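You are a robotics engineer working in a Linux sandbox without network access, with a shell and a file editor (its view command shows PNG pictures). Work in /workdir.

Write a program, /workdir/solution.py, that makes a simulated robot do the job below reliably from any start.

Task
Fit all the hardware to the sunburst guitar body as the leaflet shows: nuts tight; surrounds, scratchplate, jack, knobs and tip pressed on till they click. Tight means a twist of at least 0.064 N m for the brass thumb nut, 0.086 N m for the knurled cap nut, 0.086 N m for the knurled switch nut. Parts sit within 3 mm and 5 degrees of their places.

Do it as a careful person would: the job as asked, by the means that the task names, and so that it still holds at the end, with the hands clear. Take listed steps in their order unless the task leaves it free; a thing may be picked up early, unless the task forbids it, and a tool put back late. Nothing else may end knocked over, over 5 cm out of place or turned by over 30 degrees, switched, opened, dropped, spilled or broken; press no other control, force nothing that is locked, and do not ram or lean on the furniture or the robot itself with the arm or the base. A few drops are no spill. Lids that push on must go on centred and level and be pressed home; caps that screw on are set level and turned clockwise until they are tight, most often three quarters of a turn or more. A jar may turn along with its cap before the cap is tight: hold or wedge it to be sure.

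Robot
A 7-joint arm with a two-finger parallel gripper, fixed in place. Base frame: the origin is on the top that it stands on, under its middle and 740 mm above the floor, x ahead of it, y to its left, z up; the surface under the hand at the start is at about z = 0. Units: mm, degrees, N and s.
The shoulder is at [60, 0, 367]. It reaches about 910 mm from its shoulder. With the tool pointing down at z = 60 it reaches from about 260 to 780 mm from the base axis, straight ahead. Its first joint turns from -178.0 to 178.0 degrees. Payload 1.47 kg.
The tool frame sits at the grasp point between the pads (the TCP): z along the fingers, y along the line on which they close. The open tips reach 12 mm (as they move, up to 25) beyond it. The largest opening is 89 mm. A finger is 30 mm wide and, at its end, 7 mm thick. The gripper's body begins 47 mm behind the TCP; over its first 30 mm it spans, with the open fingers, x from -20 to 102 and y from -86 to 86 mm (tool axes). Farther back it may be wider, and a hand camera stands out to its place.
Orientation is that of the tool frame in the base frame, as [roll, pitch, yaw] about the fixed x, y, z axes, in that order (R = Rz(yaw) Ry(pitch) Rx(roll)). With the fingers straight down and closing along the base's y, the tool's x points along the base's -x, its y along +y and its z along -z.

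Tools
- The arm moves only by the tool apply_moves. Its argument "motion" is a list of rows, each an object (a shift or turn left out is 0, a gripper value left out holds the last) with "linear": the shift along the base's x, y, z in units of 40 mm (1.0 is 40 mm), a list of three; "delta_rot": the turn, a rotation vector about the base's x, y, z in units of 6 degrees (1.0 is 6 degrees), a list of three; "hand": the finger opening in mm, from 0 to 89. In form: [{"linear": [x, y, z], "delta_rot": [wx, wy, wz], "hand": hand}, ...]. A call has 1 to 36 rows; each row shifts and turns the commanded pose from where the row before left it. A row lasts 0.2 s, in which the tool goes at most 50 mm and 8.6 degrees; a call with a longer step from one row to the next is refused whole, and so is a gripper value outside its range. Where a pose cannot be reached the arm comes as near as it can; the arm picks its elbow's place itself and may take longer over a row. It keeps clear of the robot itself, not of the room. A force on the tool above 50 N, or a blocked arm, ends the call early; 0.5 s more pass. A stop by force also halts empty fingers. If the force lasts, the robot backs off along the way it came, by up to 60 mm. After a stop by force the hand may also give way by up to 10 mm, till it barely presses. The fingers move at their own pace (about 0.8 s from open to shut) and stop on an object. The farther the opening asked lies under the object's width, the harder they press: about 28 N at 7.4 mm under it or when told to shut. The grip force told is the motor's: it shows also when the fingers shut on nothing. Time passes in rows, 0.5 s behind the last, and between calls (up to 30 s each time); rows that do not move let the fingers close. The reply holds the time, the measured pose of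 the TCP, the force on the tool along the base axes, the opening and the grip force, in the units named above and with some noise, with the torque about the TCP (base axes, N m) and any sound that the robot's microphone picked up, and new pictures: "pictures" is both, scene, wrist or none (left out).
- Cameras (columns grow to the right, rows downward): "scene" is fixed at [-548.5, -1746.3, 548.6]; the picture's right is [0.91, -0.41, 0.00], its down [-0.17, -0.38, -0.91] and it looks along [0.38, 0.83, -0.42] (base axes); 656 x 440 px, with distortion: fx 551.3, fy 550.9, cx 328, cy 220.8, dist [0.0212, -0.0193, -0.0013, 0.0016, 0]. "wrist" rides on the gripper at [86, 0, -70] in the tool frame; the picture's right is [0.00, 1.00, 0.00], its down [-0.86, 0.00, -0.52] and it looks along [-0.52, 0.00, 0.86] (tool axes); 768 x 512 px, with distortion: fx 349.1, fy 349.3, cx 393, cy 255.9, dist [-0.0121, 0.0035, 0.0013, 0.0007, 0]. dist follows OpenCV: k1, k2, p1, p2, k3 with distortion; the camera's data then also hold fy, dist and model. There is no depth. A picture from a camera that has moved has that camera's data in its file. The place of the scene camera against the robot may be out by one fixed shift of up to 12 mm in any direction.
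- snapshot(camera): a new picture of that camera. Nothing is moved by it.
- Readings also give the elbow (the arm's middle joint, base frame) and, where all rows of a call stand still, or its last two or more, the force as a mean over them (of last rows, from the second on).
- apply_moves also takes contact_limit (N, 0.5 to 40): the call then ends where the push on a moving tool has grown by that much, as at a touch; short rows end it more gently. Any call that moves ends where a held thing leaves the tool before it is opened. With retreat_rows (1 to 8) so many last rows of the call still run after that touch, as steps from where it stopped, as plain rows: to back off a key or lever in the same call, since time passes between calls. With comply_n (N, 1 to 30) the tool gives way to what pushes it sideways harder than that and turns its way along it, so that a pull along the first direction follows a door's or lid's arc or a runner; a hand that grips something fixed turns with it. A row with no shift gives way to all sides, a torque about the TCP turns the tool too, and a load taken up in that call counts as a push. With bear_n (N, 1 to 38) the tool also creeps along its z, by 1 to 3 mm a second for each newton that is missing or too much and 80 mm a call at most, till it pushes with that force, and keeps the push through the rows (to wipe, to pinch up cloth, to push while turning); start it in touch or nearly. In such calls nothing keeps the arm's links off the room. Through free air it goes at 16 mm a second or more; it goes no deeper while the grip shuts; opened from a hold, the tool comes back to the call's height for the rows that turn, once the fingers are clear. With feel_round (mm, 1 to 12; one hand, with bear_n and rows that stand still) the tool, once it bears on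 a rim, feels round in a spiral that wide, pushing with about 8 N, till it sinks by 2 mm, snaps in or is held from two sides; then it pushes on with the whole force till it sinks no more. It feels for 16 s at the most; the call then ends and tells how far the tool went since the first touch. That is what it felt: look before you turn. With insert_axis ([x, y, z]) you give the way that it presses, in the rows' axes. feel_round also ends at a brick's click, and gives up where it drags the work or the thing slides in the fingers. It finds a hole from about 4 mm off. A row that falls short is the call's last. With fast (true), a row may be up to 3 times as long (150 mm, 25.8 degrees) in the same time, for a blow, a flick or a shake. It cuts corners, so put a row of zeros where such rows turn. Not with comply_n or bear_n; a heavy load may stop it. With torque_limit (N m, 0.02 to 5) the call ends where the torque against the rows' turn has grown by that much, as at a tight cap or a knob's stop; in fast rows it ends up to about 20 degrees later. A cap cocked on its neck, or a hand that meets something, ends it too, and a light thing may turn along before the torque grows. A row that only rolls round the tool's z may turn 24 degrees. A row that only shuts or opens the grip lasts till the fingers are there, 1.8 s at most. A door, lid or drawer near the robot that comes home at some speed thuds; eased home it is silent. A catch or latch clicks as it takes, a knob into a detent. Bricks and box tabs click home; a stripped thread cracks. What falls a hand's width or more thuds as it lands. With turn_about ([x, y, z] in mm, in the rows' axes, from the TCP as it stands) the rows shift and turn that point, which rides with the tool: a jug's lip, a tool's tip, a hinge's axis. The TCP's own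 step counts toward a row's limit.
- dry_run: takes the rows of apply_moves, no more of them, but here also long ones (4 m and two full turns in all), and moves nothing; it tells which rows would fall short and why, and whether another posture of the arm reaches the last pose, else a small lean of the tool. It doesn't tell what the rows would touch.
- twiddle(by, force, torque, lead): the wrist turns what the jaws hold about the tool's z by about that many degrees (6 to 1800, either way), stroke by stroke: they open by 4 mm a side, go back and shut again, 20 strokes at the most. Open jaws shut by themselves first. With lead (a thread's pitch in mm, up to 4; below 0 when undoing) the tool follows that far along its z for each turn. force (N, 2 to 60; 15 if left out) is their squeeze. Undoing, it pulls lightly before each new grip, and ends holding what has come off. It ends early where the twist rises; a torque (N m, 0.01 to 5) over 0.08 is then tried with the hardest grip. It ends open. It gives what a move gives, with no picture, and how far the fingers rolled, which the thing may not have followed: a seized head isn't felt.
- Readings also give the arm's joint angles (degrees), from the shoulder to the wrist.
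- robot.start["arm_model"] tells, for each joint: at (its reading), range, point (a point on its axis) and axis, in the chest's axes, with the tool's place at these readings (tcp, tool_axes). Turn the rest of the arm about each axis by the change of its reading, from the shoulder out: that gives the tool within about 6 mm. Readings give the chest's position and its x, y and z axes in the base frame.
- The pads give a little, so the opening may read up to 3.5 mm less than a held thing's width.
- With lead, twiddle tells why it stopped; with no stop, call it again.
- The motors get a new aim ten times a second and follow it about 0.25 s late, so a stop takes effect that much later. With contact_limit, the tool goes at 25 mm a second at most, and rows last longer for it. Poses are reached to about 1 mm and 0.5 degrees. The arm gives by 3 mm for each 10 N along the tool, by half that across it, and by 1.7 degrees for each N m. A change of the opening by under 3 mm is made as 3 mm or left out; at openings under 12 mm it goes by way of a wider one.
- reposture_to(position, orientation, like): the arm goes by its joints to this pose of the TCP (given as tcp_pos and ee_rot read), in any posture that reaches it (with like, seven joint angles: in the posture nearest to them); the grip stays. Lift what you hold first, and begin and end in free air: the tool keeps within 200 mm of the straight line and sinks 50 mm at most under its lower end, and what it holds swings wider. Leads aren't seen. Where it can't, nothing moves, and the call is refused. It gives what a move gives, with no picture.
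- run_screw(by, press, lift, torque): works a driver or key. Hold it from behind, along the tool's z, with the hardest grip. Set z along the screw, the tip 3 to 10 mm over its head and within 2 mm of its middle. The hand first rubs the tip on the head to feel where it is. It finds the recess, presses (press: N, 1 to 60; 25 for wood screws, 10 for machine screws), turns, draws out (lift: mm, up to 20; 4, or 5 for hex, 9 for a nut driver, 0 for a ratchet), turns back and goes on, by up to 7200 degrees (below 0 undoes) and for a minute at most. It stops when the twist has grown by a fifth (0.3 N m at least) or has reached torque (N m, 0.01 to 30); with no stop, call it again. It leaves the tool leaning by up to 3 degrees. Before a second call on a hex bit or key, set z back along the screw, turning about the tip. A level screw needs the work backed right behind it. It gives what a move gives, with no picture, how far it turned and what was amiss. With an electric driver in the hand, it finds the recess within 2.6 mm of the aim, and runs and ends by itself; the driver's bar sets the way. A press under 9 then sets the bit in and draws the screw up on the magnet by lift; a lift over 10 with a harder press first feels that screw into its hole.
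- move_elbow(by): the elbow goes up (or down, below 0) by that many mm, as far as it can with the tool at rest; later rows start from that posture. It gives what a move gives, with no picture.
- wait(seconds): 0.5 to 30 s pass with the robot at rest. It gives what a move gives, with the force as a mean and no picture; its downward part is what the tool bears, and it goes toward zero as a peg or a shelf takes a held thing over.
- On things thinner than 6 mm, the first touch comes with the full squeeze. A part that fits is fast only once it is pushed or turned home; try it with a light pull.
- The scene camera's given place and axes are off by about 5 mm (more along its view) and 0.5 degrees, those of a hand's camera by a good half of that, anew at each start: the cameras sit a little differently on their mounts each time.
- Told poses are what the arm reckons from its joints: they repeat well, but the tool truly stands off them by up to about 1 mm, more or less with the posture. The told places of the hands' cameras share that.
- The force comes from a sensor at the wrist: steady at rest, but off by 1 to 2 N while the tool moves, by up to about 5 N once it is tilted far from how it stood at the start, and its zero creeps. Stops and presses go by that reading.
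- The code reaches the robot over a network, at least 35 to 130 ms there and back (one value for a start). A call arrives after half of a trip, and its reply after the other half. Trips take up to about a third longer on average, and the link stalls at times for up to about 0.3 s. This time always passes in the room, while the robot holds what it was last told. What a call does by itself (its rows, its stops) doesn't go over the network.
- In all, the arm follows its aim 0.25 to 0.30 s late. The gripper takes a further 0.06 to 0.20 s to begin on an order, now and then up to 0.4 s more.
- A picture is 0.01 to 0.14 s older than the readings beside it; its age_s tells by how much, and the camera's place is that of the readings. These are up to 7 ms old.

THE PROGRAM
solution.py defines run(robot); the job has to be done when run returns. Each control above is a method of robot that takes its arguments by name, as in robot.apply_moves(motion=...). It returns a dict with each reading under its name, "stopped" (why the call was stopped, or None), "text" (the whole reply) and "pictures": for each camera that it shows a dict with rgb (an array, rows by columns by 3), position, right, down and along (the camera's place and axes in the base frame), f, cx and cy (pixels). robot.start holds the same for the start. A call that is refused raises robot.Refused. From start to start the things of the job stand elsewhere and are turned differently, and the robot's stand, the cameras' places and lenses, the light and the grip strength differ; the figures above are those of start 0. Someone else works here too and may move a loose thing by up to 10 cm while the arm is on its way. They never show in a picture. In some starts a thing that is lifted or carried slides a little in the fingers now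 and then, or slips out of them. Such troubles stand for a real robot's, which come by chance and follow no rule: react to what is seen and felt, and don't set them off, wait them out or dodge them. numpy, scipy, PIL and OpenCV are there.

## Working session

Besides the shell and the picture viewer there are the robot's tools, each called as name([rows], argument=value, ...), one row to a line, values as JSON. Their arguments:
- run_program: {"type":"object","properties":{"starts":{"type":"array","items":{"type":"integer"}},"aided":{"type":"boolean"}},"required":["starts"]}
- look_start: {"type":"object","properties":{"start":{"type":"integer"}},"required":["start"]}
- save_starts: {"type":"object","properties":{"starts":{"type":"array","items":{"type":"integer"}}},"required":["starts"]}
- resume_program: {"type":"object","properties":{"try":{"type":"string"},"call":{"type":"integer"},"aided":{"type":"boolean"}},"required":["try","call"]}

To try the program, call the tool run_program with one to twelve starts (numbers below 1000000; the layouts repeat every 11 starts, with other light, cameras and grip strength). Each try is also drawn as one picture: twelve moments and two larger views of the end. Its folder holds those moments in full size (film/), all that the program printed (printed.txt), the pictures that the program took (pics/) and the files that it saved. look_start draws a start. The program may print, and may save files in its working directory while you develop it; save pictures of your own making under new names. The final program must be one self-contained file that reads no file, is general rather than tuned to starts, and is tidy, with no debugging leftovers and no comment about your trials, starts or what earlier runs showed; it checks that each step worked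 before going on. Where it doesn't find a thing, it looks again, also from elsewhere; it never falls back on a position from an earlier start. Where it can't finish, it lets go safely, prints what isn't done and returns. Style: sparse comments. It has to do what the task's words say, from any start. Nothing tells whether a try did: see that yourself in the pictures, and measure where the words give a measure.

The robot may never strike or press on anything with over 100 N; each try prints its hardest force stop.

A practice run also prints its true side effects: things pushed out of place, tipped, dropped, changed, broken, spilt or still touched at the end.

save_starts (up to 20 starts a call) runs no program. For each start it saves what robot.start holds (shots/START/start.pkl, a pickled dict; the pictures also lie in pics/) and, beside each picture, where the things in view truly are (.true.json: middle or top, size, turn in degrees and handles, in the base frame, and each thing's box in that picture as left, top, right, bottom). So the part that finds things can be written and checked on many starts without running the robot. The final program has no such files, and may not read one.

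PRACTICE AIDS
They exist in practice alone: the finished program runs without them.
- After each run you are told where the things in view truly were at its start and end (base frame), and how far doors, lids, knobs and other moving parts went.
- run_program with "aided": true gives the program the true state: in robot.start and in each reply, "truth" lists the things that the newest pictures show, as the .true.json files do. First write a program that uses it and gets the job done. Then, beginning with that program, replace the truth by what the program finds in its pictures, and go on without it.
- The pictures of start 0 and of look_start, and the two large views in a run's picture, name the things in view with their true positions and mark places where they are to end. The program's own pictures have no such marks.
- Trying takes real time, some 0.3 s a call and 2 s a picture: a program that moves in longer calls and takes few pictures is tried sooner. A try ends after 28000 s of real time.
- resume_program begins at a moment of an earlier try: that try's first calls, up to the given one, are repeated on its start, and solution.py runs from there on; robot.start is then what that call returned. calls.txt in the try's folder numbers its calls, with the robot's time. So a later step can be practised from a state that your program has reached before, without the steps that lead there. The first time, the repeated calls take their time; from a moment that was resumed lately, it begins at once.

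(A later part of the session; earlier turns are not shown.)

```bash
cd /workdir; cat src/j_job.py
```

```text
# ---------------------------------------------------------------- fitting a part

class Fitter(Handler):
    tried, clicks = None, 0

    def aim(self, seat, spin):
        """Looks at the seat and the held part; gives the tool's pose with the part on its seat."""
        view = self.arm.look()
        self.check_grip()
        if not self.see_held(view):
            raise Setback(f'the {seat.kind.name} has turned in the fingers')
        self.sight(view, seat.place.p, [(self.held.shape, self.arm.pose @ self.held.pose)])
        return self.body @ seat.place @ spin @ self.held.pose.inv()

    def insert(self, seat, way):
        """Lowers the held part till its seat has taken it; gives the tool's pose with the part right home."""
        arm, blocks = self.arm, self.arm.blocks
        self.go(way)
        spin = ((self.body @ seat.place).inv() @ way.goal @ self.held.pose).yaw
        spin = flat(0, 0, 0, round(spin / (seat.kind.period or 1)) * (seat.kind.period or 1))
        for attempt in range(3):
            arm.touch(self.aim(seat, spin).shifted(Z * (seat.entry + 16)), 8, 5)
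            home = self.aim(seat, spin)
            if arm.touch(home.shifted(Z * (seat.entry + 5)), 6, 4):
                arm.touch(home.shifted(Z * (seat.drop or -1.5)))
            self.check_grip()
            loose = not (seat.thread or seat.spots or attempt == 2)
            if arm.blocks == blocks and seat.entry + 4 > arm.pose.p[2] - home.p[2] > max(seat.drop + 2.5, 0 if loose else seat.entry - 6):
                arm.feel()
                self.check_grip()
            height = arm.pose.p[2] - home.p[2]
            if height < (seat.drop + 3 if loose else max(seat.entry - 4.5, 0.6 * seat.entry)):
                return home
            if seat.thread and arm.blocks == blocks and height < seat.entry + 4 and self.start_thread():
                return home
            self.leave(way)
            if arm.blocks > blocks:
                raise OutOfReach(f'the arm is blocked at the place of the {seat.kind.name}')
        raise Setback(f'the {seat.kind.name} does not go onto its seat')

    def start_thread(self):
        """Turns the held nut a little under a light push; tells whether it then stands a light pull."""
        self.arm.grind(4, -45)
        return not self.arm.touch(self.arm.pose.shifted(Z * 5), 3)

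    def screw(self, seat, home):
        """Turns the nut in strokes about the yaw of the tool's home pose, till two in a row find it tight."""
        arm, (pitch, torque), width, tight = self.arm, seat.thread, seat.kind.band.width, 0
        low, yaw = vec(*home.p[:2], TOP + seat.place.p[2] + seat.kind.tips[0] + reach(width)), facing(home.R)[0]
        for _ in range(round((seat.drop / pitch + 5) * 180 / seat.sweep)):
            tight = (tight + 1) * arm.twist(max(wrap(facing(arm.pose.R)[0] - yaw) + seat.sweep, 20), pitch, torque)
            if tight == 2 or arm.width < width + 2:
                break
            miss = low - arm.pose.p
            arm.move(Pose(arm.pose.p + miss * (np.abs(miss) > (1.5, 1.5, 0.8)), pointing(yaw + seat.sweep)))
        return tight == 2

    def press(self, seat, spot, insist):
        """Presses on the part with the fingertips, harder by stages. The full force waits till it has little way to go."""
        arm, clicks = self.arm, self.arm.clicks
        way = self.way_to_press(self.body(spot), seat.opening)
        if way:
            arm.hand(seat.opening)
            self.go(way)
            if self.descend(way, way.goal.shifted(Z * seat.drop), beyond=seat.drop + 3) > -2.3:
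                for force in (16, 27, 38):
                    if arm.clicks == clicks and (force < 30 or insist or arm.pose.p[2] < way.goal.p[2] + 3):
                        arm.touch(arm.pose.shifted(-Z * (6 + force / 2.5)), force - np.clip(arm.force[2], 0, 10), 0.8)
            self.leave(way)

    def regrip(self, seat, way, home, height):
        """Brings the fingers back round a part that sits that high on its seat."""
        self.arm.hand(way.opening)
        self.go(way)
        self.descend(way, home.shifted(Z * max(height, seat.drop * (not seat.thread))))

    def gap(self, seat, views=None):
        """How far above its place the part is seen to sit; None if it isn't seen there."""
        place, views = self.body @ seat.place, views or [self.arm.look()]
        self.sight(views[0], seat.place.p, [(seat.kind.shape, place)])
        shape, others = Group([(seat.kind.shape, seat.place)]), [(shape, self.body @ pose) for shape, pose in self.mounted()]
        while True:
            found = [fit(shape, self.body.shifted(Z * z), views, (4, 3, 2), np.eye(6)[[2]], others) for z in np.arange(-2, seat.entry + 2, 2.)]
            pose, score = max(found, key=lambda fitted: fitted[1])
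            if views[1:] or (score > 0.25 and pose.p[2] < TOP + 2):
                return pose.p[2] - TOP if score > 0.2 else None
            self.arm.hand(89)
            views += self.look_round(place.p, 165, (-60, 0, 60), 40) or views

    def way_to_bare_seat(self, seat, body):
        """The way to the seat with any plain grip."""
        kind, band = seat.kind, seat.kind.band
        middle = band.line[0] * [1, 1, 0] + Z * (kind.tips[1] + reach(band.width))
        tools = (Pose(middle + turn(Z, side) @ X * slide, pointing(side))
                 for side in band.sides[:2 if kind.period == 360 else 1] for slide in dict.fromkeys((0, band.slide, -band.slide)))
        return next(filter(None, (self.way_to_seat(seat, tool, body) for tool in tools)), None)

    def rediscover(self, seat):
        """After a setback the part may sit on its seat already. Gives its height there and the way to it, or None."""
        tried, self.tried = self.tried, None
        near = [part for part in self.loose if part.kind is seat.kind and norm((part.centre - self.body(seat.place.p))[:2]) < 8]
        if tried is seat and (near or seat.kind in self.missing()):
            self.arm.hand(89)
            way = self.way_to_bare_seat(seat, self.body)
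            height = self.gap(seat, self.look_round(self.body(seat.place.p), 165, (-60, 0, 60), 40))
            if way and height is not None and (height < 2.5 or seat.thread or seat.spots):
                self.loose = [part for part in self.loose if part not in near]
                return height, way
        return None

    def mount(self, seat):
        arm, found = self.arm, self.rediscover(seat)
        if found:
            height, way = found
            home, attempts = way.goal.shifted(-Z * seat.drop), range(1, 5)
        else:
            height, way, attempts = 0., self.fetch(seat), range(4)
            self.tried, self.clicks = seat, arm.clicks
            home = self.insert(seat, way)
        self.held, self.lost, clicks = None, self.body(seat.place.p), self.clicks
        for attempt in attempts:
            if attempt and seat.sweep:
                self.regrip(seat, way, home, height)
            tight = seat.thread and self.screw(seat, home)
            if seat.sweep and seat.spots and arm.clicks == clicks and (attempt or arm.pose.p[2] > home.p[2] + seat.drop + 2):
                arm.hand(0)
                arm.grind(13, seat.sweep, -seat.sweep, seat.sweep, 0)
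            if seat.sweep or not attempt:
                arm.hand(way.opening)
                self.leave(way)
            if seat.spots and (arm.clicks == clicks or height > 2.5):
                self.press(seat, seat.spots[attempt % len(seat.spots)], attempt > 1)
            fast, height = tight or arm.clicks > clicks, self.gap(seat)
            if height is None and not fast:
                break
            if (height is None or height < 2.5) and (fast or not (seat.thread or seat.clicks)):
                self.lost = None
                return self.fitted.append(seat)
            if attempt == 4 and seat.clicks and height < 1.5:
                print(f'The {seat.kind.name} is seen to be home, but no click was heard.')
                self.lost = None
                return self.fitted.append(seat)
            if not (seat.thread or seat.spots):
                break
        raise Setback(f'the {seat.kind.name} is not home and fast')


# ---------------------------------------------------------------- the job

class Job(Fitter):
    def __init__(self, arm):
        super().__init__(arm)
        self.dragged, self.barred = 0., []

    def reachable(self, seat, body):
        """Whether the part could be fitted with the guitar lying so. What is pressed has to be over the mat."""
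        body = body.shifted(3 * unit((SHOULDER - body(seat.place.p)) * [1, 1, 0]))
        for point in map(body, seat.spots[:1]):
            if self.frame.local(point)[0] < MAT[:, 0].min() + 10 or not self.way_to_press(point, seat.opening, body):
                return False
        return bool(self.way_to_bare_seat(seat, body))

    def make_room(self, seat):
        """Slides the guitar along its length where the robot is in its own way at this seat, if possible once for the next few."""
        @functools.cache
        def serves(seat, target):
            return (all(seat is not other or abs(target - there) > 15 for other, there in self.barred)
                    and self.reachable(seat, self.body.shifted(self.body.R @ X * (target - self.dragged))))

        if serves(seat, self.dragged):
            return
        targets = [target for target in sorted(range(-200, 71, 10), key=abs) if abs(target - self.dragged) > 6]
        for count, target in itertools.product((5 if seat.kind.shape is KNOB else 3, 2, 1), targets):
            seats = SEATS[len(self.fitted):][:count]
            if (all(serves(seat, target - spare * np.sign(target)) for seat in seats for spare in (0, 30 if seat.thread else 10))
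                    and self.drag(target - self.dragged)):
                return
        if not self.reachable(seat, self.body):
            raise Setback(f'the place of the {seat.kind.name} is out of reach')

    def drag(self, distance):
        """Slides the guitar by the tailpiece or, till that is on, by a cavity; tells whether there was a way to do so."""
        arm, step = self.arm, self.body.R @ X * distance
        skin = self.body(np.vstack([BODY_SKIN[::3]] + [pose(shape.skin[::3]) for shape, pose in self.mounted()]))
        swept = cKDTree(np.vstack([skin + step * share for share in np.linspace(0, 1, 2 + int(abs(distance) / 12))]))
        if swept.query(np.vstack([self.fixed] + [thing.skin for thing in self.things() if not thing.kind]))[0].min() < 3:
            return False
        bare = all(seat.kind.shape is not TAILPIECE for seat in self.fitted)
        grasp, opening, lean, play = (vec(0, 0, -8), 20, 18, 2.5) if bare else (vec(-90, 0, 5.5), 30, 0, 0)
        handle, moved, ahead = self.body(grasp), self.body.shifted(step), unit(step)
        for yaw in sorted(self.body.yaw + vec(90, -90), key=lambda yaw: abs(wrap(yaw - azimuth(handle)))):
            R = pointing(yaw, -lean if abs(wrap(yaw - azimuth(handle))) < 90 else lean)
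            start = Pose(handle - R @ Z * reach(18), R)
            end = start.shifted(step)
            way = self.way_down(start, opening, self.cloud(start.p, 330))
            back = self.way_down(end, opening, self.cloud(end.p, 330, body=moved))
            if way and back and all(self.hand_gap(start.shifted(step * share / 8), opening, self.fixed, 0) > 4 for share in range(8)):
                way.joints = self.stance(*way.poses, end, back.top)
                if way.joints is not None:
                    break
        else:
            return False
        self.sought = None
        for _ in range(5):
            blocking = [part for part in self.loose if swept.query(part.skin)[0].min() < 12]
            if blocking:
                self.shift(*blocking)
        arm.hand(opening)
        self.go(way)
        self.sight(arm.look(), grasp)
        before = self.body
        start = start.shifted(before(grasp) - handle)
        if self.descend(way, start) < 3:
            if bare:
                arm.haul(step + ahead * play)
                arm.move(arm.pose.shifted(-ahead * play))
            else:
                arm.hand(0)
                if 14 < arm.width < 21:
                    arm.haul(step)
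                arm.hand(opening)
        self.body = before.shifted(ahead * ((arm.pose.p - start.p) @ ahead))
        arm.lift(max(way.top.p[2], back.top.p[2]))
        self.spot_guitar()
        gone = before.local(self.body.p)[0]
        self.dragged += gone
        if abs(gone - distance) > 10:
            raise Setback('the guitar did not slide')
        return True

    def recover(self):
        """Frees the hand after a setback, and looks for the guitar and for what may have been lost."""
        if self.held:
            self.lay(np.clip(facing(self.held.pose.inv().R)[1], *LEANS))
        self.spot_guitar()
        if self.lost is not None:
            point, self.lost = self.lost * [1, 1, 0], None
            self.look_about(point, 130)

    def persist(self, step):
        """Tries a step till it works."""
        reason, self.dead_ends = None, []
        for _ in range(7):
            try:
                if reason:
                    self.recover()
                return step()
            except (Setback, self.arm.robot.Refused) as setback:
                reason = setback
        raise GiveUp(reason)

    def fit_next(self):
        seat = SEATS[len(self.fitted)]
        self.make_room(seat)
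        try:
            self.mount(seat)
        except OutOfReach:
            self.barred.append((seat, self.dragged))
            raise

    def slide_back(self):
        if abs(self.dragged) > 25 and not self.drag(-self.dragged):
            raise GiveUp('there is no way to slide the guitar back')

    def work(self):
        self.find_guitar()
        self.take_stock()
        while len(self.fitted) < len(SEATS):
            self.persist(self.fit_next)

    def let_go(self):
        """Lays down what is still held: on a free place or, failing that, right below the hand."""
        if self.held:
            with contextlib.suppress(GiveUp):
                self.persist(self.recover)
        if self.held:
            self.arm.touch(self.arm.pose.shifted(-Z * self.arm.pose.p[2]), 3)
            self.arm.hand(self.arm.width + 18)
            self.held = None


def run(robot):
    job = Job(Arm(robot))
    for stage in (job.work, job.let_go, lambda: job.persist(job.slide_back), lambda: job.arm.lift(260)):
        try:
            stage()
        except (GiveUp, Setback, robot.Refused) as reason:
            print(f'Stopped: {reason}.')
    undone = [seat.kind.name for seat in SEATS[len(job.fitted):]]
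    print('Not fitted: ' + ', '.join(undone) + '.' if undone else 'All the hardware is fitted.')
```

```bash
cd /workdir; cat src/i_hand.py src/g_scout.py
```

```text
# ---------------------------------------------------------------- taking, carrying and laying down

class Handler(Planner):
    def go(self, way):
        arm = self.arm
        if not self.travel(way.top, way.joints) or (np.abs(arm.joints - way.joints).max() > 15 and self.leeway(arm.joints, way.poses) < -12):
            self.dead_ends.append(way.joints)
            self.check_grip()
            raise Setback('the way is barred')
        self.check_grip()

    def check_grip(self):
        if self.held and self.arm.width < self.held.kind.band.width - 5:
            self.lose()
            raise Setback('the part has left the fingers')

    def lose(self):
        self.fallen += (self.held.kind.upright,)
        self.lost, self.held = self.arm.pose(self.held.centre), None

    def descend(self, way, goal, force=4., beyond=0.):
        """Follows the way to a goal near its own, or till it meets something; tells how far above the goal it ends."""
        arm = self.arm
        poses = [Pose(pose.p + goal.p - way.goal.p, goal.R) for pose in way.poses[1:-1]]
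        if arm.pose.p[2] > goal.p[2] + 12:
            poses.append(goal.shifted(Z * 9))
        if not poses or arm.move(*poses, stride=5, contact_limit=force + 2):
            arm.touch(goal.shifted(-Z * beyond), force)
        return arm.pose.p[2] - goal.p[2]

    def leave(self, way):
        """Goes back along the way, from wherever on it the tool is. What doesn't come along is let go."""
        arm, here = self.arm, self.arm.pose
        offset = (here.p - way.goal.p) * [1, 1, 0] * (norm((here.p - way.goal.p)[:2]) < 12)
        poses = [Pose(pose.p + offset, here.R) for pose in way.poses[-2::-1] if pose.p[2] > here.p[2] - 1]
        if not poses or arm.move(*poses, stride=5, contact_limit=8):
            return self.check_grip()
        self.check_grip()
        held = self.held
        if held:
            self.lose()
            arm.hand(way.opening)
        arm.lift(way.top.p[2], 25)
        if held:
            raise Setback(f'the {held.kind.name} is stuck')

    def take(self, part, grip, way):
        arm, width = self.arm, part.kind.band.width
        arm.hand(grip.opening)
        self.go(way)
        view, others = arm.look(), [(other.shape, other.pose) for other in self.things(part)]
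        if len(view.outline(part.shape, part.pose, others)[0]) > 25:
            pose, score = fit(part.shape, part.pose, [view], (7, 5, 3, 2), PLANAR, others, (1.,) * 6)
            if score < 0.5 * part.score or norm(pose.p - part.pose.p) > 4:
                raise Setback(f'the {part.kind.name} is no longer there')
            part.pose = pose
        goal = grip.on(part)
        if self.descend(way, goal, beyond=1.5 * (part.kind.tips[0] < 0 and part.pose.tilt < 1)) > max(grip.bite - 2, 2):
            self.leave(way)
            raise Setback(f'the fingers met something above the {part.kind.name}')
        miss = goal.local(arm.pose.p) * [1, 0, 1]
        arm.hand(width - 8)
        if not width - 5 < arm.width < width + 3.5:
            arm.hand(grip.opening)
            self.leave(way)
            raise Setback(f'the fingers missed the {part.kind.name}')
        self.loose.remove(part)
        self.held = Part(part.kind, grip.tool.inv().shifted(-miss))
        self.leave(way)

    def lay(self, lean):
        """Lays the held part on a free place. One that is set on its edge there falls over as the fingers draw back."""
        arm, held = self.arm, self.held
        part = Part(held.kind, arm.pose @ held.pose)
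        way = self.way_to_spot(part, held.pose, lean)
        if not way:
            raise GiveUp(f'there is no room for the {held.kind.name}')
        self.go(way)
        self.descend(way, way.goal, 3, beyond=3)
        self.check_grip()
        part.pose, part.merit, self.held = arm.pose @ held.pose, 9., None
        self.loose.append(part)
        arm.hand(way.opening)
        if held.kind.righting == SIDEWAYS:
            arm.touch(arm.pose.shifted(unit(part.pose.R @ X * [1, 1, 0]) * 24 + Z * 3), 8)
        elif lean > LEANS[1]:
            arm.touch(arm.pose.shifted(-50 * arm.pose.axis), 8, 5)
        arm.lift(way.top.p[2])

    def shift(self, *parts):
        """Lays the first of these parts that can be gripped on a free place, as upright as can be."""
        for part in parts:
            if self.plan_shift(part):
                part = part if part is self.seen else self.inspect(part)
                plan = part and self.plan_shift(part)
                if not plan:
                    raise Setback('a part has moved')
                self.take(part, *plan)
                return self.lay(plan[0].lean)
        raise Setback(f'the fingers have no room at the {parts[0].kind.name}')

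    def fetch(self, seat):
        """Takes a part for the seat in a plain grip, and gives the way to the seat. What hinders is laid aside first."""
        misfits, self.sought = 0, seat.kind
        for self.shifts in range(7):
            part = self.locate(seat.kind)
            riders, grip = self.riders(part), None
            for grip, way in itertools.islice(() if riders or part.kind.righting else self.picks(part, True), 12):
                onward = self.way_to_seat(seat, grip.tool)
                if onward:
                    self.take(part, grip, way)
                    return onward
            misfits += bool(grip)
            if misfits == 2:
                raise OutOfReach(f'the place of the {seat.kind.name} is out of reach')
            self.shift(*riders or [part] + self.neighbours(part))
        raise Setback(f'the {seat.kind.name} does not lie right')

    def see_held(self, view):
        """Finds how the part sits in the fingers; tells whether that is still about as it was taken."""
        held, tool = self.held, self.arm.pose
        free = np.kron(np.eye(2), tool.R.T)[[0, 1, 2, 4, 5] if held.kind.period else [0, 1, 2]]
        slides = [(0 * Z, 1)] + [(Z * z, 1.3) for z in (3, 6, 9)] + [(X * x, 1.1) for x in (-6, 6) if held.kind.period]
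        found = [(*fit(held.shape, tool @ held.pose.shifted(slide), [view], (6, 4, 3, 2, 2), free, stiffness=(2, 2, 12, 15, 15, 15)), doubt)
                 for slide, doubt in slides]
        pose, score, _ = max(found, key=lambda fitted: fitted[1] / fitted[2])
        held.pose, held.score = tool.inv() @ pose, score
        return score > 0.15


# ---------------------------------------------------------------- looking for things

class Scout(Bench):
    white = seen = lost = None
    fallen = mirages = ()

    def find_guitar(self):
        arm, views, body = self.arm, [], None
        arm.rise(430 - arm.pose.p[2])
        for sides in ((10, 60), (35, -30, 100), (-80, 130)):
            for side in sides:
                if self.travel(viewpoint(SHOULDER * [1, 1, 0] + turn(Z, side) @ X * 440, 560, side, 0)):
                    views.append(arm.look())
            body = find_body(views)
            if body:
                break
        if not body:
            raise GiveUp('the guitar body is not to be seen')
        self.settle(body)
        views = [self.look_at(body([30, 0, 0]), distance, [(roll * k, slant + more) for k in (1, 0.7) for more in (0, -10, 10)])
                 for distance, roll, slant in ((290, -100, 31), (230, -50, 20), (300, 0, 40), (330, 0, 8), (230, 50, 20), (290, 100, 31))]
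        arm.mount, body, _ = calibrate([view for view in views if view], body, arm.mount)
        self.settle(body)

    def survey(self, offset=0.):
        """Pictures of the whole bench top, as far as the arm reaches."""
        spots = plane(self.frame, (-370 + offset, 560), (-340 + offset, 300), 0, 150).reshape(-1, 3)
        local = self.frame.local(spots)
        radius = np.linalg.norm((spots - SHOULDER)[:, :2], axis=1)
        spots = spots[((np.abs(local[:, 0]) > 190) | (local[:, 1] < -170)) & (radius > 110) & (radius < 800)]
        spots = [spot for spot in spots if abs(azimuth(spot)) < 145]
        wishes = [(roll, slant) for slant in (15, 25, 5, 35, -8, 45, -20) for roll in (0, 30, -30, 60, -60)]
        spots = sorted(spots, key=azimuth, reverse=azimuth(self.arm.pose.p) > azimuth(self.frame.p))
        views = [self.look_at(spot, 270, wishes) for spot in spots]
        return [view for view in views if view]

    def missing(self):
        present = [thing.kind.upright for thing in self.loose + self.fitted]
        return [kind for kind in KINDS.values() for _ in range(kind.count - present.count(kind))]

    def search(self, views, wanted, point=None, half=0.):
        """Scans the pictures for parts on the bench and on the guitar: all over, or round a point."""
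        u, v, _ = (0, 0, 0) if point is None else self.frame.local(point)
        window = (vec(-470, 580), vec(-400, 340)) if point is None else (u + vec(-half, half), v + vec(-half, half))
        tallest = 40 if any(kind.toppled for kind in self.fallen) else 30
        relief = Relief(views, self.frame, *window, tallest)
        for outline in (self.body(level(BODY, 0)), self.frame(level(LEAFLET, 0)), self.frame(level(CARTONS, 0))):
            relief.bar(outline)
        known = self.things() + [*self.mirages]
        found = scan(relief, views, self.white, wanted, self.fallen, known, 0)
        if point is not None and within(self.body.local([point]), BODY * (1 + half / 100))[0]:
            relief = Relief(views, self.frame.shifted(Z * (TOP - 17.5)), *window, tallest, supports=17)
            relief.bar(self.body(level(BODY, 0)), outside=True)
            known += [Part(None, self.body @ pose, shape) for shape, pose in self.mounted()]
            found += scan(relief, views, self.white, wanted, self.fallen, known, TOP + 25)
        found.sort(key=lambda part: -part.merit)
        kinds = [part.kind.upright for part in found]
        return [part for n, part in enumerate(found) if kinds[:n].count(kinds[n]) < wanted.count(kinds[n])]

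    def take_stock(self, offset=0.):
        self.arm.hand(89)
        views = self.survey(offset)
        if self.white is None:
            self.white = np.median(np.vstack([view.rgb[::8, ::8].reshape(-1, 3) for view in views]), 0) + 5
        middle = (self.frame @ TRAY_PLACE).p
        views += self.look_round(middle, 220, (-70, 70), 25)
        pose, score = fit(TRAY, self.frame @ TRAY_PLACE, nearest_views(views, middle, 8), (10, 6, 4, 3, 2), np.eye(6)[[0, 1, 2, 5]])
        self.tray = Part(None, flat(*pose.p[:2], 0, pose.yaw), TRAY) if score > 0.2 else None
        self.loose = []
        self.loose = self.search(views, self.missing())

    def ground(self, part):
        """Sets the part down on the face that it is seen to rest on."""
        faces = [0, 3, TOP, TOP - 16] + [10, 17] * bool(self.tray)
        faces += [other.foot + other.shape.high[2] for other in self.loose
                  if other.kind.period and norm(other.centre - part.centre) < other.shape.radius]
        if not within(self.frame.local([part.centre]), MAT)[0]:
            faces.remove(3)
        step = min((face - part.foot for face in faces), key=lambda step: abs(step + 0.5))
        part.pose = part.pose.shifted(Z * (step if abs(step + 0.5) < 2.6 or part.foot < 0 else -0.5))

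    def inspect(self, part):
        """Looks at a part closely and puts the result in its stead; gives None if it isn't there."""
        self.arm.hand(89)
        views = self.look_round(part.centre, 165, (-60, 0, 60))
        self.loose.remove(part)
        kind, fallen = part.kind.upright, part.kind.upright in self.fallen
        found = self.search(views, [kind], part.centre, 24)
        if not found:
            return None
        part = polish(found[0], views, fallen)
        if 50 < part.pose.tilt < 130 or part.kind.righting:
            side = (part.pose.yaw if kind.period else heading(part.pose.axis)) - azimuth(part.centre)
            views += self.look_round(part.centre, 165, (side, side + 180), 50)
            part = polish(part, views, fallen)
        if fallen and kind.marks:
            part = tell_faces(part, views)
        if part.shape is BATTERY_BLOCK:
            orient(part, views, self.white)
        if part.score - off_colour(part, views, self.white) < 0.26:
            return None
        for other in self.loose:
            near = nearest_views(views, other.centre)
            if len(near) > 1 and norm(other.centre - part.centre) < 45 + other.shape.radius:
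                better = polish(Part(other.kind, other.pose), near)
                other.pose = better.pose if better.score > 0.3 else other.pose
        self.ground(part)
        part.merit, self.seen = 9., part
        self.loose.append(part)
        return part

    def look_about(self, point, half):
        """Adds the missing parts that lie round that point."""
        self.arm.hand(89)
        self.loose += self.search(self.look_round(point, 130 + half, (-90, -30, 30, 90), 25), self.missing(), point, half)

    def locate(self, kind):
        """A part of that kind, freshly seen from close by. What twice doesn't bear a close look is passed over."""
        hint, misses, self.mirages = None, [], ()
        for attempt in range(9):
            likely = max((part for part in self.loose if part.kind.upright is kind), key=lambda part: part.merit, default=None)
            if likely:
                hint, part = likely.centre, self.inspect(likely)
                if part:
                    self.mirages = ()
                    return part
                self.mirages += (likely,) * any(norm(hint - miss) < 10 for miss in misses)
                misses.append(hint)
            if hint is not None and attempt % 3 < 2:
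                self.look_about(hint, 130)
                hint = None
            else:
                self.fallen += (kind,) * (attempt > 1)
                self.take_stock(25. * (attempt % 4))
                if kind in self.missing():
                    self.look_about(self.body.p, 200)
        raise GiveUp(f'the {kind.name} is not to be seen')

    def landmarks(self, near, reach):
        """What can be seen on the guitar round that point of its frame."""
        return Group([(shape, pose) for shape, pose in self.mounted() if norm((pose.p - near)[:2]) < reach])

    def sight(self, view, near, others=()):
        """Corrects the guitar's pose by what a close picture shows round that point of its frame."""
        marks = self.landmarks(near, 110)
        others = list(others) + [(shape, self.body @ pose) for shape, pose in marks.members if len(shape.bulk)]
        body, score = fit(marks, self.body, [view], (7, 5, 3, 2, 2), PLANAR, others, (1, 1, 1, 1, 1, 30))
        self.sighted = score
        if score < 0.15:
            raise Setback('the guitar body is not where it was')
        self.body = body

    def spot_guitar(self):
        """Finds the guitar's pose anew: near where it was or, failing that, from farther off."""
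        self.arm.hand(89)
        marks = self.landmarks(np.zeros(3), 250)
        for distance in (260, 450, 260, 520, 300):
            views = self.look_round(self.body([-20, 0, 0]), distance, (-50, 50), 25)
            guesses = [self.body] + (body_guesses(views) if distance > 400 and views else [])
            starts = [guess.nudged(vec(*guess.R @ (du, dv, 0), 0, 0, spin))
                      for guess in guesses for du, dv, spin in itertools.product((0, -8, 8), (0, -8, 8), (0, -4, 4))]
            body, score = max((fit(marks, start, views, (8, 5, 3, 2), PLANAR) for start in starts), key=lambda found: found[1])
            if score > 0.25 or distance > 400:
                self.body = body
                if distance < 400:
                    return
        raise GiveUp('the guitar body is not to be seen')
```

```bash
cd /workdir; cat src/c_models.py src/d_search.py
```

```text
# ---------------------------------------------------------------- the guitar body
# Its frame: the origin lies on the top face amid the bridge pickup's cavity, x points to the neck.

TOP = 45.
BODY = vec((-191, 0), (-178, 70), (-157, 107), (-130, 130), (-97, 144), (-56, 145), (-23, 134), (11, 114), (38, 100),
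           (61, 96), (95, 104), (128, 113), (155, 115), (186, 110), (204, 99), (208, 83), (202, 70), (179, 50),
           (173, 36), (179, 26), (179, -27), (159, -31), (145, -44), (155, -56), (176, -68), (179, -78), (169, -95),
           (145, -107), (125, -109), (91, -102), (54, -94), (28, -100), (-6, -120), (-43, -139), (-80, -145),
           (-117, -137), (-151, -115), (-174, -81), (-188, -41))[::-1]
PICKUPS, BATTERY, JACK, SWITCH = ((0, 0), (90, 0)), (78, -69), (-158, -52), (148, 78)
POSTS, STUDS = ((-44, 37), (-44, -37)), ((-90, 41), (-90, -41))
VOLUMES, TONES = ((-88, -80), (-38, -88)), ((-122, -112), (-68, -122))
PLATE_HOLES = ((34, -60), (128, -58), (118, -90))
CAVITIES = [box(39.1, 71.1, *xy) for xy in PICKUPS] + [box(50.1, 28.3, *BATTERY)]
HOLES = [circle(6.45, *JACK)] + [circle(2.35, *xy) for xy in PLATE_HOLES]
OPENINGS = Shape([], lines=[(0, outline) for outline in CAVITIES + HOLES])
POST = Shape([(0, 3, circle(5.5)), (3, 22, circle(2))], cone=(22, 24, 2, 1.2), spacing=1)
STUD = Shape([(0, 3, circle(7)), (3, 21, circle(4))], cone=(21, 24, 4, 2.8), spacing=1)
SHAFT = Shape([(3, 13.5, circle(3))], cone=(13.5, 15.4, 3, 2), spacing=1)
TOGGLE = Shape([(0, 9, circle(6)), (9, 11, circle(5)), (11, 24, circle(1.7))], spacing=1)
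FIXTURES = [(shape, flat(*xy, 0)) for shape, places in ((POST, POSTS), (STUD, STUDS), (SHAFT, VOLUMES + TONES), (TOGGLE, [SWITCH]))
            for xy in places]
FIXTURES += [(Shape([], lines=[(0, outline - outline.mean(0))]), flat(*outline.mean(0), 0)) for outline in CAVITIES + HOLES]


# ---------------------------------------------------------------- the hardware
# Each part's frame has its origin amid the underside and z up, as the part sits on the guitar.

def dots(z, r, places):
    return [(z, circle(r, *xy)) for xy in places]


POLES = list(itertools.product((-9.5, 9.5), np.arange(-2.5, 3) * 10.1))
PLATE_CENTRE = vec(80, -74)
PLATE_PEGS = vec(*PLATE_HOLES) - PLATE_CENTRE
PLATE_OUTLINE = vec((-55.6, 23.4), (-54.2, 4.5), (-52.3, 1.4), (-30, -13.7), (25, -23), (46.5, -24.8), (49.7, -23.5),
                    (51.8, -20.4), (58, 3.7), (56.4, 22.7), (54, 25), (-54, 25))
THUMB_NUT = Shape([(0, 5.8, circle(9.7))], [(0, 5.8, circle(2.4))], spacing=1.2)
CAP_NUT = Shape([(0, 9.8, circle(8.9))], [(0, 9, circle(4.4))], cone=(9.8, 11.8, 8.9, 7.6), spacing=1.2)
SWITCH_NUT = Shape([(0, 7.6, circle(9.6))], [(0, 7.6, circle(6.4))], spacing=1.2)
WASHER = Shape([(0, 2.4, circle(15.8))], [(0, 2.4, circle(6.6))], spacing=1.5)
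KNOB = Shape([(0, 14.2, circle(12.3))], [(0, 11, circle(3.4))], dots(15, 7, [(0, 0)]), spacing=1.5)
TIP = Shape([(0, 14, circle(5.8))], [(0, 11, circle(2))], cone=(14, 17, 5.8, 3.6), spacing=1)
JACK_CUP = Shape([(0, 14.5, circle(6)), (14.5, 16.7, circle(12.7)), (16.7, 20, circle(6.2)), (20, 22, circle(4.5))],
                 [(10, 22, circle(2.9))], spacing=1.2)
BRIDGE = Shape([(0, 10.5, box(12.6, 89.6, r=5))], [(0, 10.5, circle(2.1, 0, y)) for y in (-37, 37)], [(10.5, box(8, 63))])
LYING_BRIDGE = Shape([(0, 10, box(12.8, 89.6, r=6)), (10, 13.2, box(3, 61))], [(0, 10, circle(2.1, 0, y)) for y in (-37, 37)],
                     [(10, box(8, 63))])
TAILPIECE = Shape([(0, 13, box(18, 102, r=7))], [(0, 13, circle(4.3, 0, y)) for y in (-41, 41)])
NICKEL_PICKUP = Shape([(0, 24.6, box(37.2, 69.2))], lines=dots(25.4, 2.6, POLES))
BLACK_PICKUP = Shape([(0, 1.5, box(38, 70))] + [(1.5, 25.3, box(18.6, 70, x, r=9.2)) for x in (-9.5, 9.5)],
                     lines=dots(25.8, 2.6, POLES))
SURROUND = Shape([(0, 8, box(46, 90, r=3))], [(0, 8, box(39, 71))], dots(8, 2, [(0, -40.5), (0, 40.5)]))
BATTERY_BLOCK = Shape([(0, 16.5, box(44.4, 25, -1.5))], lines=[(16.5, box(12.2, 25, 14.6))])
SCRATCHPLATE = Shape([(0, 10, circle(2, *xy)) for xy in PLATE_PEGS] + [(10, 12.5, PLATE_OUTLINE)], lines=dots(12.7, 2.5, PLATE_PEGS))

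PEGS = zip(itertools.product((-52, 0, 52), (78, 26, -26, -78)), (5, 8.6, 6.5, 6, 0, 6, 6, 5, 6, 8.6, 6.5, 5),
           (1.4, 5.5, 3.5, 2.6, 0, 2.6, 2.6, 1.6, 2.6, 5.5, 3.5, 1.6))
TRAY = Shape([(0, 10, box(153, 204.5)), (10, 24, circle(9.5, 0, 78))]
             + [solid for xy, collar, pin in PEGS if pin for solid in ((10, 17, circle(collar, *xy)), (17, 21, circle(pin, *xy)))],
             [(10, 24, circle(7, 0, 78))])


class Band:
    """Where the pads can hold a part: an upright line from z0 to z1, amid faces that lie across the heading."""

    def __init__(self, width, z0, z1, across=None, at=(0, 0), slide=0):
        self.width, self.line = width, level(np.tile(at, (20, 1)), 0) + Z * np.linspace(z0, z1, 20)[:, None]
        self.sides = range(0, 360, 15) if across is None else (across - 90, across + 90)
        self.slide = slide


class Kind:
    """A sort of part. It looks the same after a turn by period (0: round), and may lie at these tilts.

    In a plain grip the fingertips reach down to a height between the two given as tips; pinch is the tool's lean
    and the part's offset on the pads. The tints bound the shares of the colour cues. A long part may fall over by these rolls.
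    """

    def __init__(self, name, shape, count, band, tips, tints, period=0, tilts=(0,), rolls=(), pinch=(0, 0)):
        self.name, self.shape, self.count, self.band, self.tips, self.pinch = name, shape, count, band, tips, pinch
        self.tints, self.period, self.tilts, self.upright, self.righting = tints, period, tilts, self, None
        foot = shape.points[shape.points[:, 2] < 0.6]
        self.topple = math.degrees(math.atan2(np.abs(foot[:, :2]).max(0).min(), shape.bulk[:, 2].mean()))
        self.toppled = [self.rolled(roll) for roll in rolls]
        self.marks = Shape([], lines=shape.lines, spacing=1) if 180 in rolls else None

    def rolled(self, roll):
        """The kind as it lies after so much of a roll about its length, which a turn about y undoes."""
        shape = Rolled(LYING_BRIDGE if self.shape is BRIDGE else self.shape, turn(Y, -roll) @ turn(Z, self.band.sides[0] + 90))
        (_, length, height), tips = shape.high - shape.low, self.tips
        if length < 80:
            band, righting = Band(length, 1, height - 1, 90), BY_THE_ENDS
        elif roll > 120:
            band, righting = Band(self.band.width, 1, height - 1, 0, slide=6), END_OVER_END
        else:
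            tips = max(9.4, height - 6) + vec(0, 0.8)
            top = shape.points[shape.points[:, 2] > tips[0], 0]
            band, righting = Band(np.ptp(top), tips[0], height, 0, (top.max() - np.ptp(top) / 2, 0), length / 5), SIDEWAYS
        kind = Kind(self.name, shape, 0, band, tips, self.tints, 360)
        kind.upright, kind.righting = self, righting
        return kind


BY_THE_ENDS, END_OVER_END, SIDEWAYS = 1, 2, 3
PALE = dict(warm=(0, 0.2), dark=(0, 0.3), blue=(0, 0.2))
BLACK = dict(warm=(0, 0.15), dark=(0.35, 1))
GOLD = dict(warm=(0.35, 1), red=(0, 0.3))
KINDS = {kind.name: kind for kind in (
    Kind('thumb nut', THUMB_NUT, 2, Band(19.5, 0.3, 5.5), (0, 3), GOLD, tilts=(0, 22)),
    Kind('tailpiece', TAILPIECE, 1, Band(18, 1, 12, 0, slide=24), (2, 8), PALE, 180, rolls=(90,)),
    Kind('bridge', BRIDGE, 1, Band(13, 1, 10, 0, slide=24), (1.5, 6), dict(dark=(0, 0.4), blue=(0, 0.2)), 180, rolls=(90, 139)),
    Kind('cap nut', CAP_NUT, 2, Band(17.8, 0.5, 9.5), (2, 6), PALE, tilts=(0, 22, 90, 180)),
    Kind('black pickup', BLACK_PICKUP, 1, Band(38, 2, 25, 0, slide=12), (17.5, 20), BLACK, 180, rolls=(90, 180)),
    Kind('nickel pickup', NICKEL_PICKUP, 1, Band(38, 2, 24, 0, slide=12), (17.5, 20), PALE, 180, rolls=(90, 180)),
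    Kind('surround', SURROUND, 2, Band(46, 0.5, 7.5, 0, slide=20), (1.5, 4), PALE, 180, rolls=(180,)),
    Kind('jack', JACK_CUP, 1, Band(25.4, 14.5, 16.7), (10.5, 12.5), PALE, tilts=(0, 22, 70)),
    Kind('battery', BATTERY_BLOCK, 1, Band(26, 1, 16, 90, slide=8), (11, 13), dict(blue=(0.2, 1)), 360, rolls=(90,)),
    Kind('scratchplate', SCRATCHPLATE, 1, Band(40.4, 10, 12.5, 90, (-35, 4.8), 3), (7, 9), PALE, 360),
    Kind('washer', WASHER, 1, Band(31.6, 0.2, 2.8), (-1.1, 1.2), BLACK, tilts=(0, 22), pinch=(12, -12.5)),
    Kind('switch nut', SWITCH_NUT, 1, Band(19.3, 0.3, 7.4), (1.5, 4.5), PALE, tilts=(0, 22)),
    Kind('gold knob', KNOB, 2, Band(24.6, 0.5, 14), (4, 9), GOLD, tilts=(0, 22, 90, 180)),
    Kind('black knob', KNOB, 2, Band(24.6, 0.5, 14), (4, 9), BLACK, tilts=(0, 22, 90, 180)),
    Kind('tip', TIP, 1, Band(11.6, 0.5, 14), (5, 9), dict(warm=(0.4, 1), red=(0.4, 1)), tilts=(0, 90, 180)))}


class Seat:
    """A part's place on the guitar. It meets its seat at the height entry, and is carried down to the height drop.

    It is then screwed on by a thread (pitch, torque), or pressed home at one of some spots with the fingers so far open.
    """

    def __init__(self, name, xy, z, entry, drop=0., thread=None, spots=(), opening=0, clicks=True):
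        self.kind, self.place, self.entry, self.drop = KINDS[name], flat(*xy, z), entry, drop
        self.thread, self.opening, self.clicks = thread, opening, clicks and bool(spots)
        self.spots = [self.place([*spot, self.kind.shape.high[2]]) for spot in spots]
        self.sweep = 75 if thread else 30 if spots and not self.kind.period else 0


MIDDLE = [(0, 0)]
SEATS = ([Seat('thumb nut', xy, 3, 21, 4, thread=(0.7, 0.1)) for xy in POSTS]
         + [Seat('tailpiece', (-90, 0), 3, 21), Seat('bridge', (-44, 0), 9, 15)]
         + [Seat('cap nut', xy, 16, 8, 6, thread=(1, 0.125)) for xy in STUDS]
         + [Seat('black pickup', PICKUPS[0], -16, 16), Seat('nickel pickup', PICKUPS[1], -16, 16)]
         + [Seat('surround', xy, 0, 10, spots=MIDDLE, opening=75) for xy in PICKUPS]
         + [Seat('jack', JACK, -13.3, 13.3, 4, spots=MIDDLE),
            Seat('battery', BATTERY, -16, 16, 6.5, spots=((0, 0), (8, 0), (-8, 0)), clicks=False),
            Seat('scratchplate', PLATE_CENTRE, -6.5, 6.5, 1, spots=((13, 5), (-22, 9), (38, 5))),
            Seat('washer', SWITCH, 0, 11, 3), Seat('switch nut', SWITCH, 2.4, 8.6, 5, thread=(1, 0.125))]
         + [Seat('gold knob', xy, 3.3, 12, spots=MIDDLE) for xy in VOLUMES]
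         + [Seat('black knob', xy, 3.3, 12, spots=MIDDLE) for xy in TONES]
         + [Seat('tip', SWITCH, 14, 10, spots=MIDDLE)])


# ---------------------------------------------------------------- finding the loose parts

class Part:
    def __init__(self, kind, pose, shape=None):
        self.kind, self.shape, self.pose = kind, shape or kind.shape, pose
        self.score = self.merit = 0.

    @property
    def centre(self):
        return self.pose(self.shape.centre)

    @property
    def skin(self):
        return self.pose(self.shape.skin)

    @property
    def foot(self):
        return self.pose(self.shape.points)[:, 2].min()


def nearest_views(views, point, count=4):
    seeing = [view for view in views if view.clearance(view.project(point)) > 8 * view.scale(point)]
    return sorted(seeing, key=lambda view: norm(view.pose.p - point))[:count]


def cues(points, views, white):
    """For each cue, the share of the points' looks that show it. White is the bench's own colour."""
    found = [np.zeros((0, 4))]
    for view, chosen in zip(views, points):
        pixels = view.project(chosen)
        pixels = pixels[view.clearance(pixels) > 2]
        if len(pixels):
            colour = view.sample(pixels[None], view.rgb)[0] + 5.
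            red, green, blue = np.log(colour / white).T
            found.append(np.c_[blue - green < -0.33, blue - green > 0.45, red - green > 0.19, colour[:, 1] < 0.45 * view.grey])
    found = np.vstack(found)
    return dict(zip(('warm', 'blue', 'red', 'dark'), found.sum(0) / max(len(found), 1)))


def off_colour(part, views, white):
    shape, points = part.shape, []
    for view in views:
        way = unit(part.pose.local(view.pose.p) - shape.flesh)
        facing = shape.holds(shape.flesh - 2 * way) | shape.holds(shape.flesh - way)
        facing &= ~shape.holds(shape.flesh[:, None] + way[:, None] * shape.MARCH[:, None]).any(1)
        points.append(part.pose(shape.flesh[facing]))
    shares = cues(points, views, white)
    return sum(max(low - shares[cue], shares[cue] - high, 0) for cue, (low, high) in part.kind.tints.items())


def overlap(a, b):
    """The larger share of either thing that lies within the other."""
    if norm(a.centre - b.centre) > a.shape.radius + b.shape.radius or not len(b.shape.bulk):
        return 0.
    return max(p.shape.covers(p.pose.local(q.pose(q.shape.bulk))).mean() for p, q in ((a, b), (b, a)))


class Relief:
    """The pictures' edges laid over each other on level planes, where a true edge lines up at its own height."""
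    CELL, RISE, BORDER = 1.5, 2.5, 42

    def __init__(self, views, frame, x_range, y_range, tallest, supports=9):
        self.supports, layers = supports, supports + math.ceil(tallest / self.RISE)
        pad = vec(-1, 1) * self.BORDER * self.CELL
        self.frame, self.corner = frame, vec(x_range[0] + pad[0], y_range[0] + pad[0], 0)
        knots = plane(frame, x_range + pad + 1.5 * self.CELL, y_range + pad + 1.5 * self.CELL, 0, 4 * self.CELL)
        size = 4 * np.array(knots.shape[:2])
        self.open = np.ones(size - 2 * self.BORDER, np.uint8)
        self.answers = np.zeros((8, layers, *size), np.uint8)

        def spread(values):
            return cv2.resize(values.astype(np.float32), None, fx=4, fy=4)

        patches = []
        for view in views:
            nearness = (200 / np.maximum(np.linalg.norm(knots - view.pose.p, axis=2), 170)) ** 4
            rows, columns = np.nonzero((nearness > 0.04) & (view.clearance(view.project(knots)) > 0))
            if len(rows) > 15:
                a, b, c, d = rows.min(), rows.max() + 1, columns.min(), columns.max() + 1
                patches.append((view, knots[a:b, c:d], spread(nearness[a:b, c:d]), np.s_[4 * a:4 * b, 4 * c:4 * d]))
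        for k in range(layers):
            field, total = np.zeros(size, np.complex64), np.full(size, 1e-3, np.float32)
            for view, points, weight, window in patches:
                pixels = spread(view.project(points + Z * self.RISE * k))
                sheet = view.sample(pixels)
                dx, dy = (cv2.Sobel(sheet, -1, i, 1 - i, scale=1 / 8) for i in (1, 0))
                xx, yy, xy = (cv2.transform(a * b, np.ones((1, 3), np.float32)) for a, b in ((dx, dx), (dy, dy), (dx, dy)))
                clear = weight * (view.sample(pixels, view.margin) > 4)
                field[window] += (yy - xx - 2j * xy) * (clear / (xx + yy + 9 ** 2))
                total[window] += clear
            field /= total
            for way in range(8):
                self.answers[way, k] = np.clip((field * np.complex64(np.exp(-2j * math.pi * way / 8))).real, 0, 1) * 255

    def cells(self, points):
        return np.round((points - self.corner) / [self.CELL, self.CELL, self.RISE]).astype(int)

    def erase(self, thing):
        """Takes out the edges that a known thing accounts for."""
        i, j, k = self.cells(self.frame.local(thing.pose(thing.shape.points))).T
        for answer in self.answers:
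            for a, b, c in zip(np.maximum(k - 1, 0), j - 1, i - 1):
                answer[a:a + 3, b:b + 3, c:c + 3] = 0

    def bar(self, outline, outside=False):
        corners = self.cells(self.frame.local(outline))[:, :2] - self.BORDER
        self.open &= cv2.fillPoly(np.zeros_like(self.open), [corners.astype(np.int32)], 1) == outside

    def respond(self, shape, R):
        """How well the shape, so turned, matches at each place and support; also where its origin then lies."""
        eyes = [R.T @ turn(Z, side) @ vec(130, 0, 300) for side in (45, 135, 225, 315)]
        points, tangents = (np.vstack(arrays) @ R.T for arrays in zip(*[shape.edges(eye) for eye in eyes]))
        origin = -(R @ shape.centre * [1, 1, 0] + Z * (shape.points @ R.T)[:, 2].min())
        chosen = np.random.default_rng(0).permutation(np.nonzero(np.abs(tangents[:, 2]) < 0.6)[0])[:50 + int(shape.radius)]
        cells = np.round((points[chosen] + origin) / [self.CELL, self.CELL, self.RISE]).astype(int) + [self.BORDER, self.BORDER, 0]
        ways = np.round(np.arctan2(tangents[chosen, 1], tangents[chosen, 0]) * 8 / math.pi).astype(int) % 8
        rows, columns = self.open.shape
        total = np.zeros((self.supports, rows, columns), np.uint16)
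        for (i, j, k), way in zip(cells, ways):
            total += self.answers[way][k:k + self.supports, j:j + rows, i:i + columns]
        return total, len(ways) * 255, origin

    def propose(self, shape, turns, count):
        """The best places of the shape, in any of these turns."""
        found = []
        for R in turns:
            total, full, origin = self.respond(shape, R)
            best = total.max(0) * self.open
            rows, columns = np.nonzero((best == cv2.dilate(best, np.ones((5, 5)))) & (best > 0.15 * full))
            for n in np.argsort(-best[rows, columns].astype(int))[:count]:
                j, i = rows[n], columns[n]
                spot = self.frame(self.corner + vec(i + self.BORDER, j + self.BORDER, 0) * self.CELL + Z * self.RISE * total[:, j, i].argmax())
                found.append((best[j, i] / full, spot, Pose(spot + self.frame.R @ origin, self.frame.R @ R)))
        kept = []
        for guess in sorted(found, key=lambda guess: -guess[0]):
            if len(kept) < count and all(norm((guess[1] - other[1])[:2]) > 4 for other in kept):
                kept.append(guess)
        return [guess[2] for guess in kept]


def turns(kind, tilt):
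    if kind.period:
        return [turn(Z, yaw) for yaw in range(0, kind.period, 5)]
    return [turn(Z, side) @ turn(Y, tilt) for side in range(0, 360, 360 if tilt % 180 == 0 else 45 if tilt < 45 else 15)]


def refine(part, views, loose, spans=(5, 4, 3, 2, 2), others=()):
    """Fits the part to the pictures; unless it is loose it keeps its tilt."""
    if part.kind.period:
        spins = np.eye(3) if loose else [Z]
    else:
        spins = part.pose.R.T[:2] if loose else np.zeros((0, 3))
    free = np.vstack([np.eye(6)[:3], np.c_[np.zeros((len(spins), 3)), spins]])
    part.pose, part.score = fit(part.shape, part.pose, views, spans, free, others, (0.05,) * 3 + (0.02,) * 3)
    return part


def polish(part, views, fallen=False):
    """Fits a part afresh from many starts. It counts as level unless a tilt fits clearly better; a long one only after a fall."""
    kind, centre = part.kind, part.centre
    if kind.period:
        R, sight = turn(Z, part.pose.yaw), unit(np.mean([view.pose.p for view in views], 0) - centre)
        length = R[:, (part.shape.high - part.shape.low).argmax()]
        slopes = [(side, 14) for side in range(0, 360, 90)] + [(heading(part.pose.axis), part.pose.tilt)]
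        ways = [(R, step * sign, False) for step in (4 * R @ X, 5 * R @ Y, 9 * length, 4 * sight) for sign in (1, -1)]
        ways += [(R @ turn(Z, spin), 0, False) for spin in range(0, kind.period, 180)]
        ways += [(turn(turn(Z, side) @ Y, tilt) @ R, 0, True) for side, tilt in slopes if fallen]
    else:
        slopes = [(heading(part.pose.axis), part.pose.tilt)]
        for tilt in kind.tilts:
            slopes += [(0, tilt)] if tilt % 180 == 0 else itertools.product(range(0, 360, 60 if tilt < 45 else 30), (tilt - 8, tilt + 7))
        ways = [(turn(Z, side) @ turn(Y, tilt), 0, 1 < tilt < 179) for side, tilt in slopes]
    guesses = []
    for loose, count in ((False, 3), (True, 6)):
        starts = [Part(kind, Pose(centre + step - R @ part.shape.centre, R)) for R, step, free in ways if free == loose]
        starts = sorted((refine(start, views, loose, (8, 6, 4)) for start in starts), key=lambda guess: -guess.score)
        guesses += [(refine(guess, views, loose, (4, 3, 2, 2)), loose) for guess in starts[:count]]
    best = max(guesses, key=lambda guess: guess[0].score * (guess[0].foot > -2.5 or 0.7)
               * (7 < guess[0].pose.tilt < 173 if guess[1] else 1.12))[0]
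    if not kind.period:
        best.pose.R = turn(Z, heading(best.pose.axis)) @ turn(Y, best.pose.tilt)
    return best


def tell_faces(part, views):
    """A box-like part fits the pictures either way up; the marks on its top tell which is right."""
    kind, R = part.kind.upright, part.pose.R
    overturned = kind.toppled[-1]

    def marked(guess):
        if guess.kind is overturned:
            return 0.2
        pose = guess.pose @ guess.shape.pose if guess.kind.righting else guess.pose
        return fit(kind.marks, pose, views, (3, 2, 2), np.eye(6)[:3], [(guess.shape, guess.pose)], (3,) * 6)[1]

    forms = ((kind, R), (overturned, R)) if part.kind in (kind, overturned) else ((part.kind, R), (part.kind, R @ turn(Z, 180)))
    return max((refine(Part(form, Pose(part.centre - R @ form.shape.centre, R)), views, part.pose.tilt > 1) for form, R in forms), key=marked)


def orient(battery, views, white):
    """Turns the battery's pose end for end if the end that should be orange is the bluer one."""
    ends = (battery.pose(level(inside(box(8, 16, x), 2), battery.shape.high[2])) for x in (14.5, -17.5))
    front, back = (cues([end] * len(views), views, white)['blue'] for end in ends)
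    if front > back:
        battery.pose = battery.pose @ flat(2 * battery.shape.centre[0], 0, 0, 180)
        refine(battery, views, False, (3, 2, 2))


def appraise(part, views, white):
    """A part's merit grows with the share and the length of its edges that are found, in the right colours."""
    length = np.mean([view.outline(part.shape, part.pose)[3].sum() for view in views] or [0]) * part.shape.spacing
    part.merit = (part.score - 0.2 - off_colour(part, views, white)) * length ** 0.3
    return part


def scan(relief, views, white, wanted, fallen, known, floor):
    """Finds the wanted kinds, the plainest first. No part lies within another, nor above the floor without a bearer."""
    wanted, found = list(wanted), []

    def free(part, most):
        return all(overlap(part, other) < most for other in known + found)

    def borne(part):
        return part.foot < floor + 6 or any(other.shape.covers(other.pose.local(part.skin - Z * depth)).any()
                                            for other in known + found if other.shape in (TRAY, SCRATCHPLATE) for depth in (1.5, 4))

    for thing in known:
        relief.erase(thing)
    for least in (1.3, 0.7, 0.15):
        guesses = []
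        for kind in [form for kind in dict.fromkeys(wanted) for form in [kind] + kind.toppled * (kind in fallen)]:
            for tilt in kind.tilts:
                likely = (Part(kind, pose) for pose in relief.propose(kind.shape, turns(kind, tilt), 50))
                likely = (part for part in likely if free(part, 0.35)
                          and off_colour(part, nearest_views(views, part.centre), white) < 0.25)
                for part in itertools.islice(likely, 4 * wanted.count(kind.upright) + 4):
                    near = nearest_views(views, part.centre)
                    appraise(refine(part, near, tilt % 180 != 0 or (kind.period and kind.upright in fallen)), near, white)
                    part.merit -= 0.15 * np.clip(-2 - part.foot, 0, 5) + 0.08 * (tilt != 0) + 0.4 * (tilt > 45 and kind.tints is PALE)
                    guesses.append(part)
        for part in sorted(guesses, key=lambda part: -part.merit):
            if part.merit > least + 0.7 * (not borne(part)) and part.kind.upright in wanted and free(part, 0.2):
                wanted.remove(part.kind.upright)
                found.append(part)
                relief.erase(part)
    return found
```

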